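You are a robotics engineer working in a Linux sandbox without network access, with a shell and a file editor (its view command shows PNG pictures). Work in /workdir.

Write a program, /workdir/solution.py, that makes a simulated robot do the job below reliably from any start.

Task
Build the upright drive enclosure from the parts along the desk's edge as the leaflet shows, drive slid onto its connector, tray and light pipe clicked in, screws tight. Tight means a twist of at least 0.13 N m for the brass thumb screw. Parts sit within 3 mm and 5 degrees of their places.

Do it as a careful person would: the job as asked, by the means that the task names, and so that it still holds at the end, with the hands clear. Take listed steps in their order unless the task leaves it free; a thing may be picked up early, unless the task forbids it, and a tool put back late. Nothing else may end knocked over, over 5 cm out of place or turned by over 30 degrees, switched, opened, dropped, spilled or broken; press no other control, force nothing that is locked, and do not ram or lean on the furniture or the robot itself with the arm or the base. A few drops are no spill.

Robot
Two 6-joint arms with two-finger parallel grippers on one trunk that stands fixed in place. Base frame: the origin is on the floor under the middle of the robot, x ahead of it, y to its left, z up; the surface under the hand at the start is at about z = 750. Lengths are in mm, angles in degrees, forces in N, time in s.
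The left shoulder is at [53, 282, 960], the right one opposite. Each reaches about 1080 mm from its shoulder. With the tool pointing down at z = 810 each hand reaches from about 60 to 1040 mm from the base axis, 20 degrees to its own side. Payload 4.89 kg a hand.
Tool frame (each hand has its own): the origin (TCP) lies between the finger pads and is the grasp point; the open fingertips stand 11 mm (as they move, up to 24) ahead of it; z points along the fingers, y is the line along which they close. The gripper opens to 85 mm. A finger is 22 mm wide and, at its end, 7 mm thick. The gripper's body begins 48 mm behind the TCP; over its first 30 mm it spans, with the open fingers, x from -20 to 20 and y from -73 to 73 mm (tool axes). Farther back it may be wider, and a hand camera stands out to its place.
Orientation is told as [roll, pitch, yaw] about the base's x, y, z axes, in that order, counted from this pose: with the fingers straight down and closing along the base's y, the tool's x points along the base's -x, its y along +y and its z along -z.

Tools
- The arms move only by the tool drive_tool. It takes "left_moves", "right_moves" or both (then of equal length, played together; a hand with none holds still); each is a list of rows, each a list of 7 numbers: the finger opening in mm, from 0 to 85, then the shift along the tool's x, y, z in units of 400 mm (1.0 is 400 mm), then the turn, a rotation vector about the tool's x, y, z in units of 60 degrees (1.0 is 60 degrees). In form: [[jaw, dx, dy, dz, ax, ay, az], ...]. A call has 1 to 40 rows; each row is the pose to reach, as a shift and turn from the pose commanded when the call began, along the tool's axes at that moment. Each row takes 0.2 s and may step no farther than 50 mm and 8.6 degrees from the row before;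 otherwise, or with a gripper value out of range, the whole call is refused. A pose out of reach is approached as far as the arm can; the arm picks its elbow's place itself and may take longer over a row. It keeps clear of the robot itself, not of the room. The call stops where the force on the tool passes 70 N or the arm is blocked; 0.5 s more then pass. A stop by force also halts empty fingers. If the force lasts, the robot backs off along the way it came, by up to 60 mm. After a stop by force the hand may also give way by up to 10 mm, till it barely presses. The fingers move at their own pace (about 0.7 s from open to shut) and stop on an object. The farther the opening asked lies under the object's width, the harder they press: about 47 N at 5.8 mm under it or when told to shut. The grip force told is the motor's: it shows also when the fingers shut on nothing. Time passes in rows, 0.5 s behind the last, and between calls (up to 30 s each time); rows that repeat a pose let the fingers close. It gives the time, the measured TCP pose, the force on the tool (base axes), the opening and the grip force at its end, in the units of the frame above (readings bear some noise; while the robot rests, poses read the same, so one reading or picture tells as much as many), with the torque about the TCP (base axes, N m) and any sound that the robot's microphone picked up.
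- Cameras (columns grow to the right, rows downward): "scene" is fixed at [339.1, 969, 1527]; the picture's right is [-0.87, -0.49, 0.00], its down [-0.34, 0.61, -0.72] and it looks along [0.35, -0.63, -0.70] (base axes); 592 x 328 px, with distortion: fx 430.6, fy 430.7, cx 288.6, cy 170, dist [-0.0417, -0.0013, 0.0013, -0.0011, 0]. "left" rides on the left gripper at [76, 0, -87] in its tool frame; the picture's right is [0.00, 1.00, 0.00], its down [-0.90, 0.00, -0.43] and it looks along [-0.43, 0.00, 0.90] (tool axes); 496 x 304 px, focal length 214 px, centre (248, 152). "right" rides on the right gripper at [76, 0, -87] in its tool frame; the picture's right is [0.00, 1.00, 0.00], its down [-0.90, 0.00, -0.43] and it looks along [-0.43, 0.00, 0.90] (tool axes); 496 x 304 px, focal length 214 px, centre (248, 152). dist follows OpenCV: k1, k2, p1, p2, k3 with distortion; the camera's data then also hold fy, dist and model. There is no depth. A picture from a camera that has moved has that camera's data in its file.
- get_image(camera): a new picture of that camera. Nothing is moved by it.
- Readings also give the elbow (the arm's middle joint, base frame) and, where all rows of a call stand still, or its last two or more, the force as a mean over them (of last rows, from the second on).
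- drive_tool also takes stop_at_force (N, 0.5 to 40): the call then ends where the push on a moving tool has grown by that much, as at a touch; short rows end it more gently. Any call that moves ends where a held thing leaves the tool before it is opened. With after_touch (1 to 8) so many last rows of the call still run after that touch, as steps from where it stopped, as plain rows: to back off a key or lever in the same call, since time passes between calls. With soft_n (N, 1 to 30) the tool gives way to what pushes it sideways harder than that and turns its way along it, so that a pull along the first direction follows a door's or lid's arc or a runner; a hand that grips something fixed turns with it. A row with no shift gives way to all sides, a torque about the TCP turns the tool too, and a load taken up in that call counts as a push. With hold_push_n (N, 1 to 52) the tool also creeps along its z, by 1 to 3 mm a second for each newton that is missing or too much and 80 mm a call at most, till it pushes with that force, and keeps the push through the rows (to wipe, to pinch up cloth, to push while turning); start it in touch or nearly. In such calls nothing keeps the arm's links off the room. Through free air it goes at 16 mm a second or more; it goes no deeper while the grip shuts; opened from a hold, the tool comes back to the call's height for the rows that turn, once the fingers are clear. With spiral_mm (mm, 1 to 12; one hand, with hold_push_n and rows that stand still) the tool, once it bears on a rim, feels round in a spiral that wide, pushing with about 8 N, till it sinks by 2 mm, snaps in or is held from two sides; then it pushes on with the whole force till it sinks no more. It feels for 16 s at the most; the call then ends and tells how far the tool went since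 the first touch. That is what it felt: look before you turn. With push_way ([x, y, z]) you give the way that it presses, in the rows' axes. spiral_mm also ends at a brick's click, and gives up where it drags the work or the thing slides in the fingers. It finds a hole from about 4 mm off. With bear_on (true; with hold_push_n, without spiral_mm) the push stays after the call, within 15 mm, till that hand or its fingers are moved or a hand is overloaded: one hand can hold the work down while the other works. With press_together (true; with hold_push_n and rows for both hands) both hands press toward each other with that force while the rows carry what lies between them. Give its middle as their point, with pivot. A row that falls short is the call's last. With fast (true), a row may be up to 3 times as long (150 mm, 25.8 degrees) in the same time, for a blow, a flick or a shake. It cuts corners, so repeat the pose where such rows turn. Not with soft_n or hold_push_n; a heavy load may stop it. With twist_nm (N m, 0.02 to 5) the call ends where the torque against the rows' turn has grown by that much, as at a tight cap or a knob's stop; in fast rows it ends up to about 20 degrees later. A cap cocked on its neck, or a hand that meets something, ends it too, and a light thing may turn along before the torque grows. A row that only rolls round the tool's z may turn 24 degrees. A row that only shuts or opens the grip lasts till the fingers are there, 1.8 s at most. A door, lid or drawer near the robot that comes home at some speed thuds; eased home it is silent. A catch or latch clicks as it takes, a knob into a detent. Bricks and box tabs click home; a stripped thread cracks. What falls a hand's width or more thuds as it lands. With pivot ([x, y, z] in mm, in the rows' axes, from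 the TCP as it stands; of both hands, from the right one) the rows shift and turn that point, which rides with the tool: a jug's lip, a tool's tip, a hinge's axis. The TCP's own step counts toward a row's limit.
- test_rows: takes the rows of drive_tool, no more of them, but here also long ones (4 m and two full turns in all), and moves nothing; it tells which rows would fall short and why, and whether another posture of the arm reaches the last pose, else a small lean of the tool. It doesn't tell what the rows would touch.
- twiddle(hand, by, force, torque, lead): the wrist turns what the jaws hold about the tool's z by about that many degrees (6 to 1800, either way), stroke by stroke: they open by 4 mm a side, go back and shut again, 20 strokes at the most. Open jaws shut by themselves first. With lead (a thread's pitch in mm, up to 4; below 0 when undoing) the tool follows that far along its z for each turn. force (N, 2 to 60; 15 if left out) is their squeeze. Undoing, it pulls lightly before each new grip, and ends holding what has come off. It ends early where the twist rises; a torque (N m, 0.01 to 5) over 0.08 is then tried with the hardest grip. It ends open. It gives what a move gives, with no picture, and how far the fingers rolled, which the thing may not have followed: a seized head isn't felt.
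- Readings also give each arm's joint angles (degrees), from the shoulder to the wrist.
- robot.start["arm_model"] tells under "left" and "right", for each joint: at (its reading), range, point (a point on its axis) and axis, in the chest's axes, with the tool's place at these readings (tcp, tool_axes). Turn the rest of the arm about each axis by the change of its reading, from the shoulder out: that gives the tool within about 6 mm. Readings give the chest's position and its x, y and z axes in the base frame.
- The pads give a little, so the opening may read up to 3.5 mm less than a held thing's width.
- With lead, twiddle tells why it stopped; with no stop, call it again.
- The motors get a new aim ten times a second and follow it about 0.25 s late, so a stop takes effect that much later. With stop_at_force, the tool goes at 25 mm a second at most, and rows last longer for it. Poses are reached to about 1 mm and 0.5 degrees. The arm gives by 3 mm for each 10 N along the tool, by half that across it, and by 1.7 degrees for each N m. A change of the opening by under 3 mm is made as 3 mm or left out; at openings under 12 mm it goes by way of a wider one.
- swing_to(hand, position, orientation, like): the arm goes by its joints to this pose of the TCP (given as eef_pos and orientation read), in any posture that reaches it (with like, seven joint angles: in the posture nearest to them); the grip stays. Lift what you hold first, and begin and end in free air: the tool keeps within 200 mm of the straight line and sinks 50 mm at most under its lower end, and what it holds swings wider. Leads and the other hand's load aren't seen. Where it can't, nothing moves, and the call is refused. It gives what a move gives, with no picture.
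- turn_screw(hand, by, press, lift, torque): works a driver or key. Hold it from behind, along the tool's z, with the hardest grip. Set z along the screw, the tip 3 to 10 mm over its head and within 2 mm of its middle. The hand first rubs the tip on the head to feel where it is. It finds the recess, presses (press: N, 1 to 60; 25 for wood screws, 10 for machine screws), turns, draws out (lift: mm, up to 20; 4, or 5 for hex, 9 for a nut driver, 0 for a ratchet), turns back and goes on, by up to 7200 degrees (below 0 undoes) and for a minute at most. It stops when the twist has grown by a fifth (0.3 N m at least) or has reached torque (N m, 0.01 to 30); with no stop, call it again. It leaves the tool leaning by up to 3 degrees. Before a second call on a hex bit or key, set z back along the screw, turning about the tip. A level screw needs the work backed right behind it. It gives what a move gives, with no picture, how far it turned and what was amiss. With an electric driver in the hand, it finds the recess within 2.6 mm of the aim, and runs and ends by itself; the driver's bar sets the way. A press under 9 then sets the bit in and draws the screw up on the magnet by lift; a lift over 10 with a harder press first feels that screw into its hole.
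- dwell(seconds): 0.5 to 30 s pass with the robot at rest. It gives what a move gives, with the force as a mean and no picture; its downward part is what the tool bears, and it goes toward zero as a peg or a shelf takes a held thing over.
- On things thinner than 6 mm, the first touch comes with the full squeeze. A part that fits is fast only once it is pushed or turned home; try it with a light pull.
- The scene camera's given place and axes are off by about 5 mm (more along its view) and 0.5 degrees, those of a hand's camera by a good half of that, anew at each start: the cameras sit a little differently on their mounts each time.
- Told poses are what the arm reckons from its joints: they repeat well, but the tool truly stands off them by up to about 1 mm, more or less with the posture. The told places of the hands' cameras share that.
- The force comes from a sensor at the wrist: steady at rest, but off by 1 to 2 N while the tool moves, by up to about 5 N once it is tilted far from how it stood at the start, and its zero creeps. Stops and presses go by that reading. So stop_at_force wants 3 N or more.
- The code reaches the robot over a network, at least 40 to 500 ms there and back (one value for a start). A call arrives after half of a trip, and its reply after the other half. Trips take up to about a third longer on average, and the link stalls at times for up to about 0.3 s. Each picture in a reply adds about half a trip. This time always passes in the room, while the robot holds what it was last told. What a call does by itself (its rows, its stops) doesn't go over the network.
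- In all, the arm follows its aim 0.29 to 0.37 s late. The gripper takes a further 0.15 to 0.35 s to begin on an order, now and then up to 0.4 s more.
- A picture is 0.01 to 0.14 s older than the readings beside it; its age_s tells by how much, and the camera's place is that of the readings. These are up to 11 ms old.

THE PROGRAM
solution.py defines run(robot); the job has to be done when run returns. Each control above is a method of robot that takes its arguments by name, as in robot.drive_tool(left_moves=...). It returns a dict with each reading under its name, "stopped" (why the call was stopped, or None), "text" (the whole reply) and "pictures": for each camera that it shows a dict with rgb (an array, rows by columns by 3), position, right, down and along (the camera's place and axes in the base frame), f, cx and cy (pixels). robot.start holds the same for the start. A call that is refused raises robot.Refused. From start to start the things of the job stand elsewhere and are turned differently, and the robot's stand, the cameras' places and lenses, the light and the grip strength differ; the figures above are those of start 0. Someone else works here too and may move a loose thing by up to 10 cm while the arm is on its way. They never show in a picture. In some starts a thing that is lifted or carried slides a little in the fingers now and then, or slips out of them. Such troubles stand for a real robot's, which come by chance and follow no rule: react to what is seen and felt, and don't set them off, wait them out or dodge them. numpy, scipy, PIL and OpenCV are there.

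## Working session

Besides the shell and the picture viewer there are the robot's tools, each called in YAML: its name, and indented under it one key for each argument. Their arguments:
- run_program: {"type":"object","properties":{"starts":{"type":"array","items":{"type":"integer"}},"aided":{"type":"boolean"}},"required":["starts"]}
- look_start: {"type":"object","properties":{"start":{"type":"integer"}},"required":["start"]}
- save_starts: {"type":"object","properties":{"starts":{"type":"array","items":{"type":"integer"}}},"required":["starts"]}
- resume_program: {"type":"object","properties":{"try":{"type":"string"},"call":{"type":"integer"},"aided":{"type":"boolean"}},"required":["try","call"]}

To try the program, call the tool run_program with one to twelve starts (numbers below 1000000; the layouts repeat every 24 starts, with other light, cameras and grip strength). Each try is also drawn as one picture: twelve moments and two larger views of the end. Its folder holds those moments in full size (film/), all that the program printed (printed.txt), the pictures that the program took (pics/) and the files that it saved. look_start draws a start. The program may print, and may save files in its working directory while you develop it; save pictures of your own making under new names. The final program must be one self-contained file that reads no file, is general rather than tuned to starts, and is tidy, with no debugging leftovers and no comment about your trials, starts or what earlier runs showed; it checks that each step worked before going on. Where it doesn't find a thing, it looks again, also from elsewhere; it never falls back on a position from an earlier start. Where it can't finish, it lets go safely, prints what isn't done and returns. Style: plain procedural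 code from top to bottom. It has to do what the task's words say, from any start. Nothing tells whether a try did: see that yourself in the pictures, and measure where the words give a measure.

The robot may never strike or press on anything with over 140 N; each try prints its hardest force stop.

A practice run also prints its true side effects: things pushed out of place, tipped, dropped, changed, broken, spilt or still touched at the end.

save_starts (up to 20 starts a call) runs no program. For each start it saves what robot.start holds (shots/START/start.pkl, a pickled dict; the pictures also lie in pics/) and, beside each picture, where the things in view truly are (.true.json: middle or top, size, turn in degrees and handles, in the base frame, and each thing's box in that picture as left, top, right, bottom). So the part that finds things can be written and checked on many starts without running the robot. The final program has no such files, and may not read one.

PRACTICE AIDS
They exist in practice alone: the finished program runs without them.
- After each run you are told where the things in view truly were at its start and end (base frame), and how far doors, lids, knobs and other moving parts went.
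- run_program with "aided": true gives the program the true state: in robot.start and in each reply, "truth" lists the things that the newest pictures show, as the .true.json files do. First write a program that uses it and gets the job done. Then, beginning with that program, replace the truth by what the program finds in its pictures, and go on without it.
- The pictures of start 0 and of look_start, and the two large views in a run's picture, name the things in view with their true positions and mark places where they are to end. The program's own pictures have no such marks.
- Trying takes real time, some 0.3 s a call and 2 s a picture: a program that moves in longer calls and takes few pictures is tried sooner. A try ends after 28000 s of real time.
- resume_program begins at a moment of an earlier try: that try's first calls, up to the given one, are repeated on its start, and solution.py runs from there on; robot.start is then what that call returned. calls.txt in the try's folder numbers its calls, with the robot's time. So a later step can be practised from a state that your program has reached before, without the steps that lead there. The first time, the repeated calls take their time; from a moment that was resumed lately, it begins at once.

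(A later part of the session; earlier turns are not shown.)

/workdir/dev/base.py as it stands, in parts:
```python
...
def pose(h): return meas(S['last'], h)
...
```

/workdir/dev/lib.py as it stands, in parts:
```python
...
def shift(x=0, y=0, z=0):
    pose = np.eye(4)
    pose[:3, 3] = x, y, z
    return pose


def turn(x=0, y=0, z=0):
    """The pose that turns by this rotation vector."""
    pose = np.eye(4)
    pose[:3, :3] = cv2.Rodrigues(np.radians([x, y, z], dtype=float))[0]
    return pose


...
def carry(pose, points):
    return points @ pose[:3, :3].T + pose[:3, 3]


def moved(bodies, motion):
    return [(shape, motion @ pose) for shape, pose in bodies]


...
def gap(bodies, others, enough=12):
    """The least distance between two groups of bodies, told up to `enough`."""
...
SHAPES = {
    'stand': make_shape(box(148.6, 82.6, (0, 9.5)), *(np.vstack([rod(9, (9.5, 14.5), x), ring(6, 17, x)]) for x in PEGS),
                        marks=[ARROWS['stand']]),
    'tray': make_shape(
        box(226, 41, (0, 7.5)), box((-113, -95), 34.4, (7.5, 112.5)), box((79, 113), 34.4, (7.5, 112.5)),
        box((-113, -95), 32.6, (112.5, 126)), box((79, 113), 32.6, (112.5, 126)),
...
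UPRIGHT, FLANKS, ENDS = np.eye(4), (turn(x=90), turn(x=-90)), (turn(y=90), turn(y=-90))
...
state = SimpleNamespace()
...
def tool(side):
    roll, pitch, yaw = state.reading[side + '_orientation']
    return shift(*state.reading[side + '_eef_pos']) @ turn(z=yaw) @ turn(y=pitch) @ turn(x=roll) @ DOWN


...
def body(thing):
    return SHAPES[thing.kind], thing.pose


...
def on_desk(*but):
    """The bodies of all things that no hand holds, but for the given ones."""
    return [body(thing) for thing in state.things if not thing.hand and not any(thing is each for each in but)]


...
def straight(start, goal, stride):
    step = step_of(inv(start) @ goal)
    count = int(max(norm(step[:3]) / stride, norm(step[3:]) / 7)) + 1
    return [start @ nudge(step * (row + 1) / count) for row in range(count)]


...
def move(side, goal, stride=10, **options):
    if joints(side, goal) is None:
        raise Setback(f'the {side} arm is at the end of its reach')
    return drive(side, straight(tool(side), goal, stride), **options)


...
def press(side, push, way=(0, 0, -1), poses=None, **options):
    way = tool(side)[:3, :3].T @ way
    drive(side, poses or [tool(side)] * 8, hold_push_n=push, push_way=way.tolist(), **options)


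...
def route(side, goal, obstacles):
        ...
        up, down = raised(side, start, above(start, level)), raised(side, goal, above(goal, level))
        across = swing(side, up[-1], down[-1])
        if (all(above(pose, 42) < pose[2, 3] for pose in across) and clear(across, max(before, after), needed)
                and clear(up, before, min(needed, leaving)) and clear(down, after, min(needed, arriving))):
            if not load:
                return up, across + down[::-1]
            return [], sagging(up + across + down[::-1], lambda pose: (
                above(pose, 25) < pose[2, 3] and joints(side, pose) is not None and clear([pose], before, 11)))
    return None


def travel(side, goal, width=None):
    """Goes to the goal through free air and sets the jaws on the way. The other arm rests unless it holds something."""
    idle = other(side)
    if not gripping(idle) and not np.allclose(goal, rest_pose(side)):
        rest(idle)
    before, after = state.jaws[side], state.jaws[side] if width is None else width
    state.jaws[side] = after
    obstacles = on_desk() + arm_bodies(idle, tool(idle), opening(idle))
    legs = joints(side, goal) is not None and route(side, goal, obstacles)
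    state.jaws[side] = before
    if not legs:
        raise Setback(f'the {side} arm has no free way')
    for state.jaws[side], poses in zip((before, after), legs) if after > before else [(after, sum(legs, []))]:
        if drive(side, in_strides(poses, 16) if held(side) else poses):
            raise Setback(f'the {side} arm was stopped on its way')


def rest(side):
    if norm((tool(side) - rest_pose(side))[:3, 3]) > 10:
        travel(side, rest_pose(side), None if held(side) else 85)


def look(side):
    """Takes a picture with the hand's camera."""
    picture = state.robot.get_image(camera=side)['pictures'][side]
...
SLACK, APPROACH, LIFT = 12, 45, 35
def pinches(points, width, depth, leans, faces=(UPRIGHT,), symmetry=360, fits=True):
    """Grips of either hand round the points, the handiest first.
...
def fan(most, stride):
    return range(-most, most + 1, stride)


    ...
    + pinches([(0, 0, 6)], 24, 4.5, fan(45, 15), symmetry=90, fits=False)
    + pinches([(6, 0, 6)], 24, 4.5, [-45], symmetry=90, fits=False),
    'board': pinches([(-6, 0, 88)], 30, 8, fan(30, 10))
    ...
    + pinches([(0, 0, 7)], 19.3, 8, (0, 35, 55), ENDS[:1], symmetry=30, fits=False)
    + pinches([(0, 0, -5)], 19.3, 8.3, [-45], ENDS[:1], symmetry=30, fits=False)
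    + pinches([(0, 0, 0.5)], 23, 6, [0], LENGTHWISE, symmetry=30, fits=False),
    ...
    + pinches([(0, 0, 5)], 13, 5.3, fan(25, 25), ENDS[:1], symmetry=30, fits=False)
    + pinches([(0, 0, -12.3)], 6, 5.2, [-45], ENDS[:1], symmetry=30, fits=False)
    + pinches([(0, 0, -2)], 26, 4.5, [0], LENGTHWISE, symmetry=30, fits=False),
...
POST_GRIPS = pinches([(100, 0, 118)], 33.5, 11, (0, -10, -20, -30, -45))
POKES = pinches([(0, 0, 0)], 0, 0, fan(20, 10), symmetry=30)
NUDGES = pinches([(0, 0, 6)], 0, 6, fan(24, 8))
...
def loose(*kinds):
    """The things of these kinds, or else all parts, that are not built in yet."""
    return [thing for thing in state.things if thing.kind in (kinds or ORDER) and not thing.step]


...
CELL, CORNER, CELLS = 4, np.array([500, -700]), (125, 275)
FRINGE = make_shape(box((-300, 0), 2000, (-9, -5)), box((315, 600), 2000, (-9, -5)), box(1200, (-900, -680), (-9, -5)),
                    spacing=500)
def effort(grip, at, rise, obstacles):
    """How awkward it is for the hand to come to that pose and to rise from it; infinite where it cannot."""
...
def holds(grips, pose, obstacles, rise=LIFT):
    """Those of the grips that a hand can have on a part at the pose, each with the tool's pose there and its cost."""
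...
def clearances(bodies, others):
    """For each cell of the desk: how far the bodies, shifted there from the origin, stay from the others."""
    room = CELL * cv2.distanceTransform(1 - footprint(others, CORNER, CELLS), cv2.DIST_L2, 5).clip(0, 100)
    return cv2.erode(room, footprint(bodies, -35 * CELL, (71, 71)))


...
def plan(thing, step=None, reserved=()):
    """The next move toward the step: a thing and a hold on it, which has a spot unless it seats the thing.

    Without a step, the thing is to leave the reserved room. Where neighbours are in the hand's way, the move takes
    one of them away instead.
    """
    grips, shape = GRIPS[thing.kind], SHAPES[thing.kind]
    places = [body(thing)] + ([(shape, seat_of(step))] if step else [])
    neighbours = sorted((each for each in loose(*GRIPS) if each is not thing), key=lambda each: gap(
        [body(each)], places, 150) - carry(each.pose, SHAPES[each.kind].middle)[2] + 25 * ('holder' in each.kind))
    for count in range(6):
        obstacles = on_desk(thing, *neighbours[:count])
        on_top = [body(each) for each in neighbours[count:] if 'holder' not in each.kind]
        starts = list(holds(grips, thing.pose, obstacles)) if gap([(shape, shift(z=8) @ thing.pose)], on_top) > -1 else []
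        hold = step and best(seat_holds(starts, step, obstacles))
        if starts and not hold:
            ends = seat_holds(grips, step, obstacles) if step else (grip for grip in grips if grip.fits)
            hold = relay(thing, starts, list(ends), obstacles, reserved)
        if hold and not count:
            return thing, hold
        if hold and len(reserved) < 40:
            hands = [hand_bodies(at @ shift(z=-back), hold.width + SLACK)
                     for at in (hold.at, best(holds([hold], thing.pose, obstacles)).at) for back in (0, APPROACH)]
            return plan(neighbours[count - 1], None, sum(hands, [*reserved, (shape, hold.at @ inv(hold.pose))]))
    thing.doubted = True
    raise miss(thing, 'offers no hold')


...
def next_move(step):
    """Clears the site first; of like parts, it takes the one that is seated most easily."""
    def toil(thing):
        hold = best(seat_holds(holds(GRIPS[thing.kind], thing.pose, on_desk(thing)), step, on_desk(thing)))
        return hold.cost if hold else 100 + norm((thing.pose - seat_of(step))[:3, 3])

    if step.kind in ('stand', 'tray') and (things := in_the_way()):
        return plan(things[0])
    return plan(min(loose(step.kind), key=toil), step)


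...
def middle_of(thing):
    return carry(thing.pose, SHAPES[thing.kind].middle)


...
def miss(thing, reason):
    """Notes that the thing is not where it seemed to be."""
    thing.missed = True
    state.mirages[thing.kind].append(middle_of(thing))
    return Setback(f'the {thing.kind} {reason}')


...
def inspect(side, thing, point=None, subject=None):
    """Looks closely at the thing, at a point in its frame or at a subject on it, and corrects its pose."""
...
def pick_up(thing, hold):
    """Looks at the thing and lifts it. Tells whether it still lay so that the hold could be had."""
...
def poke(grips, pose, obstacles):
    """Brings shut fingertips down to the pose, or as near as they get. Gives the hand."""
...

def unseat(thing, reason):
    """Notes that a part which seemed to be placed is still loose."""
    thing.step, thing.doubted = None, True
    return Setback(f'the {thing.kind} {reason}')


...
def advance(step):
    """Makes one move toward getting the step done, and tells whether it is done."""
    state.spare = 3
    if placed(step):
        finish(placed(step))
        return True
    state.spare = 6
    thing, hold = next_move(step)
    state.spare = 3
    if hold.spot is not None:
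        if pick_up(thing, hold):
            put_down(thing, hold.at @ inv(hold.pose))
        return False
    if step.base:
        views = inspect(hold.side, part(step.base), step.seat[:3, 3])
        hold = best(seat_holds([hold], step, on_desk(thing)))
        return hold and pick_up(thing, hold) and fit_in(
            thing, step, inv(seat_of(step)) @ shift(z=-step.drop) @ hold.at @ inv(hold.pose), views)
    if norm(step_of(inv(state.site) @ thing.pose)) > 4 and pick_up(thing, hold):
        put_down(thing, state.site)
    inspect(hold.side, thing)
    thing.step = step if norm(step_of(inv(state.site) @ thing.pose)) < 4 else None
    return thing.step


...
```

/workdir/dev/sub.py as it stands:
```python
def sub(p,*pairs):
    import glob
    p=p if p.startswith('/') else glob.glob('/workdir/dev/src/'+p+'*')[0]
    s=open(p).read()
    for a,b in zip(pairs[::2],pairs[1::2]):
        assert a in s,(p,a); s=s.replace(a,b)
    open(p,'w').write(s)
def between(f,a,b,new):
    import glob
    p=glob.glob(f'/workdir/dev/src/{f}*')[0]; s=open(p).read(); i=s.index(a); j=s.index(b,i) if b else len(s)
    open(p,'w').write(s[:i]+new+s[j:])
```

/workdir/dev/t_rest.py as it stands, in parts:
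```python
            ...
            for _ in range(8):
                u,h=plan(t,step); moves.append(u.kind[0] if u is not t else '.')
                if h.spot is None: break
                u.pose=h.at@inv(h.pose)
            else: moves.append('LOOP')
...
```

```bash
cd /workdir && cat > /tmp/e11.py <<'EOF'
from sub import sub, between
sub('60','pinches([(6, 0, 6)], 24, 4.5, [-45]','pinches([(5.5, 0, 6)], 24, 4.5, (-35, -55)',
'pinches([(0, 0, -5)], 19.3, 8.3, [-45]','pinches([(0, 0, -5)], 19.3, 8.3, (-35, -55)',
'pinches([(0, 0, -12.3)], 6, 5.2, [-45]','pinches([(0, 0, -12)], 6, 5.2, (-35, -55)',
'POKES = pinches([(0, 0, 0)], 0, 0, fan(20, 10), symmetry=30)','POKES = pinches([(0, 0, 0)], 0, 0, (0, 10, 20, 32, 45), symmetry=30)',
'''    thing.doubted = True
    raise miss(thing, 'offers no hold')
''','''    return None


def crown(thing):
    """The spot on top of the thing's bulk, as a pose."""
    bulk = carry(thing.pose, SHAPES[thing.kind].solids[0])
    return shift(*bulk.mean(axis=0)[:2], bulk[:, 2].max())


def plan_drag(thing):
    """The last resort for a thing that cannot be gripped: shut fingertips that slide it to where there is more room."""
    obstacles, middle, options = on_desk(thing), middle_of(thing)[:2], []
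    room = clearances(moved([body(thing)], shift(*-middle)), [*obstacles, (FRINGE, shift(state.front))])
    tightest = gap([body(thing)], obstacles, 2) - 1
    for heading, length in itertools.product(range(0, 360, 20), (35, 70, 105, 140)):
        path = straight(UPRIGHT, shift(*length * turn(z=heading)[:3, 0]), 10)
        spacious = room[tuple(((middle + path[-1][:2, 3] - CORNER) // CELL).astype(int).clip(0, np.subtract(CELLS, 1)))]
        if spacious > 10 and all(gap(moved([body(thing)], way), obstacles) > tightest for way in path):
            options.append(SimpleNamespace(path=path, cost=length / 20 - spacious - gap(
                moved([body(thing)], path[-1] @ shift(z=60)), obstacles, 130)))
    for option, hold in itertools.product(sorted(options, key=cost_of), sorted(holds(POKES, crown(thing), obstacles), key=cost_of)):
        if all(effort(hold, way @ hold.at, LIFT, obstacles) < np.inf for way in option.path):
            vars(hold).update(pose=inv(crown(thing)) @ hold.at, symmetry=360, spot=option.path[-1] @ thing.pose, cost=400)
            return thing, hold
    thing.doubted = True
    raise miss(thing, 'offers no hold')
''','''        return plan(things[0])
    return plan(min(loose(step.kind), key=toil), step)''','''        return plan(things[0]) or plan_drag(things[0])
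    thing = min(loose(step.kind), key=toil)
    return plan(thing, step) or plan_drag(thing)''','''    one of them away instead.
''','''    one of them away instead. Gives None where there is no such move.
''')
sub('80','def unseat(','''def drag(thing, hold):
    """Slides the thing to the hold's spot under shut fingertips, provided that it still lies where it did."""
    before, way = crown(thing), hold.spot @ inv(thing.pose)
    inspect(hold.side, thing)
    if norm(crown(thing) - before) < 5:
        side = poke([hold], crown(thing), on_desk(thing))
        press(side, 6, poses=[tool(side)] * 4 + straight(tool(side), way @ tool(side), 4))
        move(side, shift(z=LIFT) @ tool(side))
        thing.pose = way @ thing.pose
        inspect(side, thing)


def unseat(''','''    if hold.spot is not None:
        if pick_up(thing, hold):''','''    if hold.spot is not None:
        if not hold.width:
            drag(thing, hold)
        elif pick_up(thing, hold):''')
sub('/workdir/dev/t_rest.py',"u,h=plan(t,step); moves.append(u.kind[0] if u is not t else '.')","u,h=plan(t,step) or plan_drag(t); moves.append(u.kind[0] if u is not t else '.' if h.width else 'D')","u.pose=h.at@inv(h.pose)","u.pose=h.spot")
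EOF
dev/py /tmp/e11.py; (timeout 570 dev/py dev/t_rest.py 039_start15 wedge rail board pad pipe > /tmp/o0 2>&1 & timeout 570 dev/py dev/t_rest.py 039_start27 wedge rail sleeve screw pipe > /tmp/o1 2>&1; wait); cat /tmp/o0 /tmp/o1 | sed 's/, /,/g'
```

```text
start15 wedge | [0,0,0] . . . | [0,90,0] .. .. . | [90,0,0] D... .. ... 22s
start15 rail | [0,0,0] . . . | [90,0,0] s... D... D... | [0,90,0] .. s.. .. | [180,0,0] s... .. .. 227s
start15 board | [0,0,0] . . . | [90,0,0] wp.. ... ... | [0,90,0] ... ... .. | [13,-89,-13] ... ... ... 39s
start15 pad | [0,0,0] FAIL[726,-106] FAIL[732,-99] FAIL[748,-106] | [0,90,0] DDDDDDDDLOOP DD.. DDDDDDDDLOOP 22s
start15 pipe | [0,90,0] .. d.. D.. | [0,180,0] ... ... .. 42s
start27 wedge | [0,0,0] . . . | [0,90,0] FAIL[742,5] .. .. | [90,0,0] .. .. D.. 12s
start27 rail | [0,0,0] . . . | [90,0,0] .. .. .. | [0,90,0] . .. . | [180,0,0] .. .. FAIL[795,121] 23s
start27 sleeve | [0,0,0] . . .. | [90,0,0] DDDDDDDDLOOP DDDDDDDDLOOP FAIL[919,258] | [-90,0,0] FAIL[943,150] DDDDDDDDLOOP FAIL[956,241] | [0,90,0] .. . DDDDDDDDLOOP | [0,-90,0] .. .. .. 22s
start27 screw | [0,0,0] FAIL[856,-50] . .. | [0,90,0] ... .. D.. | [0,180,0] ... ... ... 42s
start27 pipe | [0,90,0] . .. .. | [0,180,0] .. .. .. 16s
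```

```bash
cd /workdir && wc -l dev/src/*.py && ls dev
```

```text
  144 dev/src/10_geometry.py
   71 dev/src/20_models.py
  137 dev/src/30_fit.py
   44 dev/src/35_calibrate.py
  178 dev/src/40_find.py
  270 dev/src/50_arm.py
  387 dev/src/60_plan.py
  221 dev/src/70_look.py
  422 dev/src/80_hands.py
 1874 total
ba.py
base.py
build.sh
dim_tray.py
dims.py
drops.py
dv.py
ev.py
fit_truth.py
front.pkl
kin0.py
lay.py
lg
lib.py
ortho.py
picks.py
plan_view.py
poses.pkl
py
sr.py
src
src035
src036
src039
stats.py
sub.py
t1.py
t2.py
t3.py
t4.py
t5.py
t_cand.py
t_find.py
t_grip.py
t_hand.py
t_plan.py
t_rest.py
t_sim.py
t_stock.py
t_track.py
trace.py
truth.pkl
truth.py
x.py
x1.py
x10.py
x11.py
x2.py
x3.py
x4.py
x5.py
x6.py
x7.py
x8.py
x9.py
x9b.py
x_base.py
```

```bash
cd /workdir && cat dev/src/10_geometry.py dev/src/20_models.py
```

```text
"""Builds the upright drive enclosure with two arms, guided by the hand cameras.

Lengths are in mm, angles in degrees and forces in N. A pose is a 4 x 4 matrix,
a shape is a union of convex solids, and a body is a pair of shape and pose.
"""
import contextlib
import functools
import itertools
from types import SimpleNamespace

import cv2
import numpy as np
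from numpy.linalg import inv, norm
from scipy.optimize import least_squares
from scipy.spatial import ConvexHull, cKDTree
from scipy.spatial.transform import Rotation


# ---------------------------------------------------------------- geometry

def shift(x=0, y=0, z=0):
    pose = np.eye(4)
    pose[:3, 3] = x, y, z
    return pose


def turn(x=0, y=0, z=0):
    """The pose that turns by this rotation vector."""
    pose = np.eye(4)
    pose[:3, :3] = cv2.Rodrigues(np.radians([x, y, z], dtype=float))[0]
    return pose


def turn_of(pose):
    return Rotation.from_matrix(pose[:3, :3]).as_rotvec(degrees=True)


def nudge(step):
    """The pose made of a shift and a rotation vector, given as six numbers."""
    return shift(*step[:3]) @ turn(*step[3:])


def step_of(pose):
    return np.r_[pose[:3, 3], turn_of(pose)]


def carry(pose, points):
    return points @ pose[:3, :3].T + pose[:3, 3]


def moved(bodies, motion):
    return [(shape, motion @ pose) for shape, pose in bodies]


def unit(vectors):
    return vectors / (norm(vectors, axis=-1, keepdims=True) + 1e-9)


def box(xs, ys, zs):
    """The corners of a box; a single number stands for a width about zero."""
    spans = [span if np.ndim(span) else (-span / 2, span / 2) for span in (xs, ys, zs)]
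    return np.array(list(itertools.product(*spans)), float)


def ring(diameter, z, x=0, y=0, sides=16):
    angles = np.arange(sides) * 2 * np.pi / sides
    return np.c_[x + diameter / 2 * np.cos(angles), y + diameter / 2 * np.sin(angles), np.full(sides, z)]


def rod(diameter, zs, x=0, y=0, sides=16):
    return np.vstack([ring(diameter, z, x, y, sides) for z in zs])


def both_sides(*solids):
    return [corners * (1, side, 1) for corners in solids for side in (1, -1)]


def make_shape(*solids, marks=(), spacing=2.5, colour=(185, 185, 185)):
    """The faces of convex solids, and points along their edges and along loops drawn on them."""
    planes, edges = [], []
    for corners in solids:
        hull = ConvexHull(corners)
        planes.append(np.unique(hull.equations.round(5) + 0.0, axis=0))
        for face, corner in np.ndindex(hull.neighbors.shape):
            other = hull.neighbors[face, corner]
            normals = hull.equations[[face, other], :3]
            if face < other and normals[0] @ normals[1] < 0.999:
                edges.append([*corners[np.delete(hull.simplices[face], corner)], *normals])
    for loop in marks:
        normal = unit(np.cross(loop[1] - loop[0], loop[2] - loop[1]))
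        edges += [[a, b, normal, normal] for a, b in zip(loop, np.roll(loop, -1, axis=0))]
    edges = np.array(edges)
    counts = np.ceil(norm(edges[:, 1] - edges[:, 0], axis=1) / spacing).astype(int)
    share = np.concatenate([(np.arange(count) + 0.5) / count for count in counts])[:, None]
    start, end, first, second = np.repeat(edges, counts, axis=0).transpose(1, 0, 2)
    corners = np.vstack(solids)
    middle = (corners.min(axis=0) + corners.max(axis=0)) / 2
    shape = SimpleNamespace(solids=solids, corners=corners, middle=middle, planes=np.vstack(planes),
                            radius=norm(corners - middle, axis=1).max(), colour=np.float32(colour),
                            firsts=np.cumsum([0] + [len(faces) for faces in planes[:-1]]))
    points = start + share * (end - start)
    bend = (first * second).sum(axis=1)
    across, left, right = (distance(shape, points + 0.1 * way) > 0
                           for way in (first + second, first - second, second - first))
    real = across & ((bend > 0.999) | (left & right))
    shape.points, shape.along = points[real], unit(end - start)[real]
    shape.normals = np.stack([first, second])[:, real]
    shape.rounded = ((bend > 0.85) & (bend < 0.999))[real]
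    return shape


def distance(shape, points):
    """How far points, in the shape's own frame, lie outside it at least."""
    heights = shape.planes[:, :3] @ points.T + shape.planes[:, 3:]
    return np.maximum.reduceat(heights, shape.firsts).min(axis=0)


def gap(bodies, others, enough=12):
    """The least distance between two groups of bodies, told up to `enough`."""
    least = enough
    for one, other in itertools.product(bodies, others):
        (a, a_pose), (b, b_pose) = one, other
        if norm(carry(a_pose, a.middle) - carry(b_pose, b.middle)) > a.radius + b.radius + least:
            continue
        for (a, a_pose), (b, b_pose) in (one, other), (other, one):
            points = carry(inv(b_pose) @ a_pose, a.points)
            near = (abs(points - b.middle) < b.corners.max(axis=0) - b.middle + enough).all(axis=1)
            if near.any():
                least = min(least, distance(b, points[near]).min())
    return least


def screened(body, eye, points, margin):
    """Which points the body, grown by the margin, hides from the eye."""
    shape, pose = body
    planes = shape.planes @ inv(pose)
    near = (planes[:, :3] @ eye + planes[:, 3] - margin)[:, None]
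    far = planes[:, :3] @ points.T + planes[:, 3:] - margin
    crossing = near / (near - far + 1e-9)
    enter = np.where(near > 0, np.where(far > 0, 2, crossing), 0)
    leave = np.where((near <= 0) & (far > 0), crossing, 1)
    return (np.maximum.reduceat(enter, shape.firsts) < np.minimum.reduceat(leave, shape.firsts)).any(axis=0)


# ---------------------------------------------------------------- the parts

# Each part's frame is parallel to the tray's once it is fitted: x toward the thick post, z up.
DESK = 750
PEGS, POCKETS, SCREW_HOLES, PIPE_HOLE = (-36, 15), (-62, -10, 40), (-104, 104), 68
ARROWS = {'stand': np.array([(59, -36.5, 10), (69.5, -32, 10), (59, -27.5, 10)]),
          'sleeve': np.array([(28, -7.5, 120), (47, 0, 120), (28, 7.5, 120)])}
SHAPES = {
    'stand': make_shape(box(148.6, 82.6, (0, 9.5)), *(np.vstack([rod(9, (9.5, 14.5), x), ring(6, 17, x)]) for x in PEGS),
                        marks=[ARROWS['stand']]),
    'tray': make_shape(
        box(226, 41, (0, 7.5)), box((-113, -95), 34.4, (7.5, 112.5)), box((79, 113), 34.4, (7.5, 112.5)),
        box((-113, -95), 32.6, (112.5, 126)), box((79, 113), 32.6, (112.5, 126)),
        *both_sides(np.vstack([box((-95, 64), (13.8, 17.2), (7.5, 24.5)), box((-95, 64), (16.9, 17.2), (7.5, 26.7))]),
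                    box((64, 79), (15.6, 17.2), (7.5, 28))),
        marks=[*(ring(5, 126, x) for x in SCREW_HOLES), *(ring(9.7, 7.5, x) for x in PEGS),
               *(box(25.3, 25.3, (7.5, 7.5))[[0, 4, 6, 2]] + (x, 0, 0) for x in POCKETS)]),
    'pad': make_shape(box(24, 24, (0, 10)), spacing=1.5, colour=(95, 170, 220)),
    'board': make_shape(box(13, 30, (0, 96)), box((-14, -6.5), (7.2, 11.1), (16, 58.5)), colour=(110, 180, 135),
                        marks=[box((-6.5, -6.5), 28, (2, 94))[[0, 1, 3, 2]],
                               *(box(12, (15, 15), (29, 90))[[0, 1, 5, 4]] * (way, way, 1) for way in (1, -1))]),
    'drive': make_shape(np.vstack([box((-70.7, 73.5), (-10.4, 12.9), (0, 101.6)), box(147, (-10.4, 12.9), (5, 96.6))]),
                        box(138, (-13, -10.4), (4, 97.6)), marks=[ring(3.1, 101.6, x, 6.6) for x in (-56.5, 3.5, 45)]),
    'wedge': make_shape(box(10.9, 24, (0, 104)), colour=(240, 190, 130)),
    'rail': make_shape(box(124, 12, (0, 10)), rod(3, (-4, 0), -50.8), rod(3, (-4, 0), 50.8), colour=(236, 212, 90)),
    'sleeve': make_shape(box(226, 40.5, (118, 120)), *both_sides(box(226, (18.2, 20.25), (0, 118))),
                         marks=[ARROWS['sleeve'], ring(6.3, 120, PIPE_HOLE), *(ring(5.7, 120, x) for x in SCREW_HOLES)]),
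    'screw': make_shape(np.vstack([ring(18.3, 12, sides=24), ring(19.5, 0, sides=24)]), rod(4.5, (-11, 0)),
                        spacing=1.5, colour=(205, 175, 65)),
    'pipe': make_shape(np.vstack([rod(13, (0, 9.2)), ring(9.5, 11)]), np.vstack([rod(6, (-12.6, 0)), ring(3.8, -15)]),
                       spacing=1.2),
    'rail holder': make_shape(box(140, 24, (0, 10))),
    'parts holder': make_shape(box(220, 50, (0, 20))),
    'drive holder': make_shape(*both_sides(box(164, (15, 30), (0, 22))), box((-82, -75), 30, (0, 22)),
                               box((75, 82), 30, (0, 22))),
    'leaflet': make_shape(np.vstack([box(420, 193, (0, 3)), box(420, (57, 57), (265, 265))]), spacing=6),
}


# ---------------------------------------------------------------- the robot's shape

SIDES = {'left': 1, 'right': -1}
DOWN = turn(y=180)
CAMERA = shift(76, 0, -87) @ turn(y=-25.5) @ turn(z=90)
PALM = make_shape(rod(79, (-142, -78), sides=12), rod(92, (-200, -142), sides=8),
                  box((-54, -30), 34, (-135, -83)), box((30, 95), 40, (-150, -105)),
                  carry(CAMERA, box(46, 46, (-30, 2))), spacing=8)
WRIST = make_shape(rod(116, (-60, 62), sides=8), spacing=12)
FOREARM = make_shape(rod(116, (-55, 447), sides=8), spacing=20)


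def fingertip(opening):
    """How far the fingertips stand ahead of the TCP."""
    return np.sqrt(57.5 ** 2 - (opening / 2 - 5.6) ** 2) - 33


@functools.lru_cache(maxsize=None)
def fingers(opening):
    y, z = opening / 2, fingertip(opening)
    back = [(y + 8, z - 6), (y + 13, z - 17), (y + 15, z - 38), (y + 8, z - 38)]
    links = [(y + 1, z - 38), (y + 15, z - 38), (y + 31, z - 47), (63 + y / 7, -64 - y / 2), (63, -92), (5, -80)]
    return make_shape(*both_sides(box(22, (y, y + 8), (z - 38, z)),
                                  np.array([(x, *corner) for x in (-8, 8) for corner in back]),
                                  np.array([(x, *corner) for x in (-20, 20) for corner in links])),
                      box(64, 62, (-90, -71)), spacing=4)


def hand_bodies(tool, opening):
    return [(fingers(round(opening)), tool), (PALM, tool)]
```

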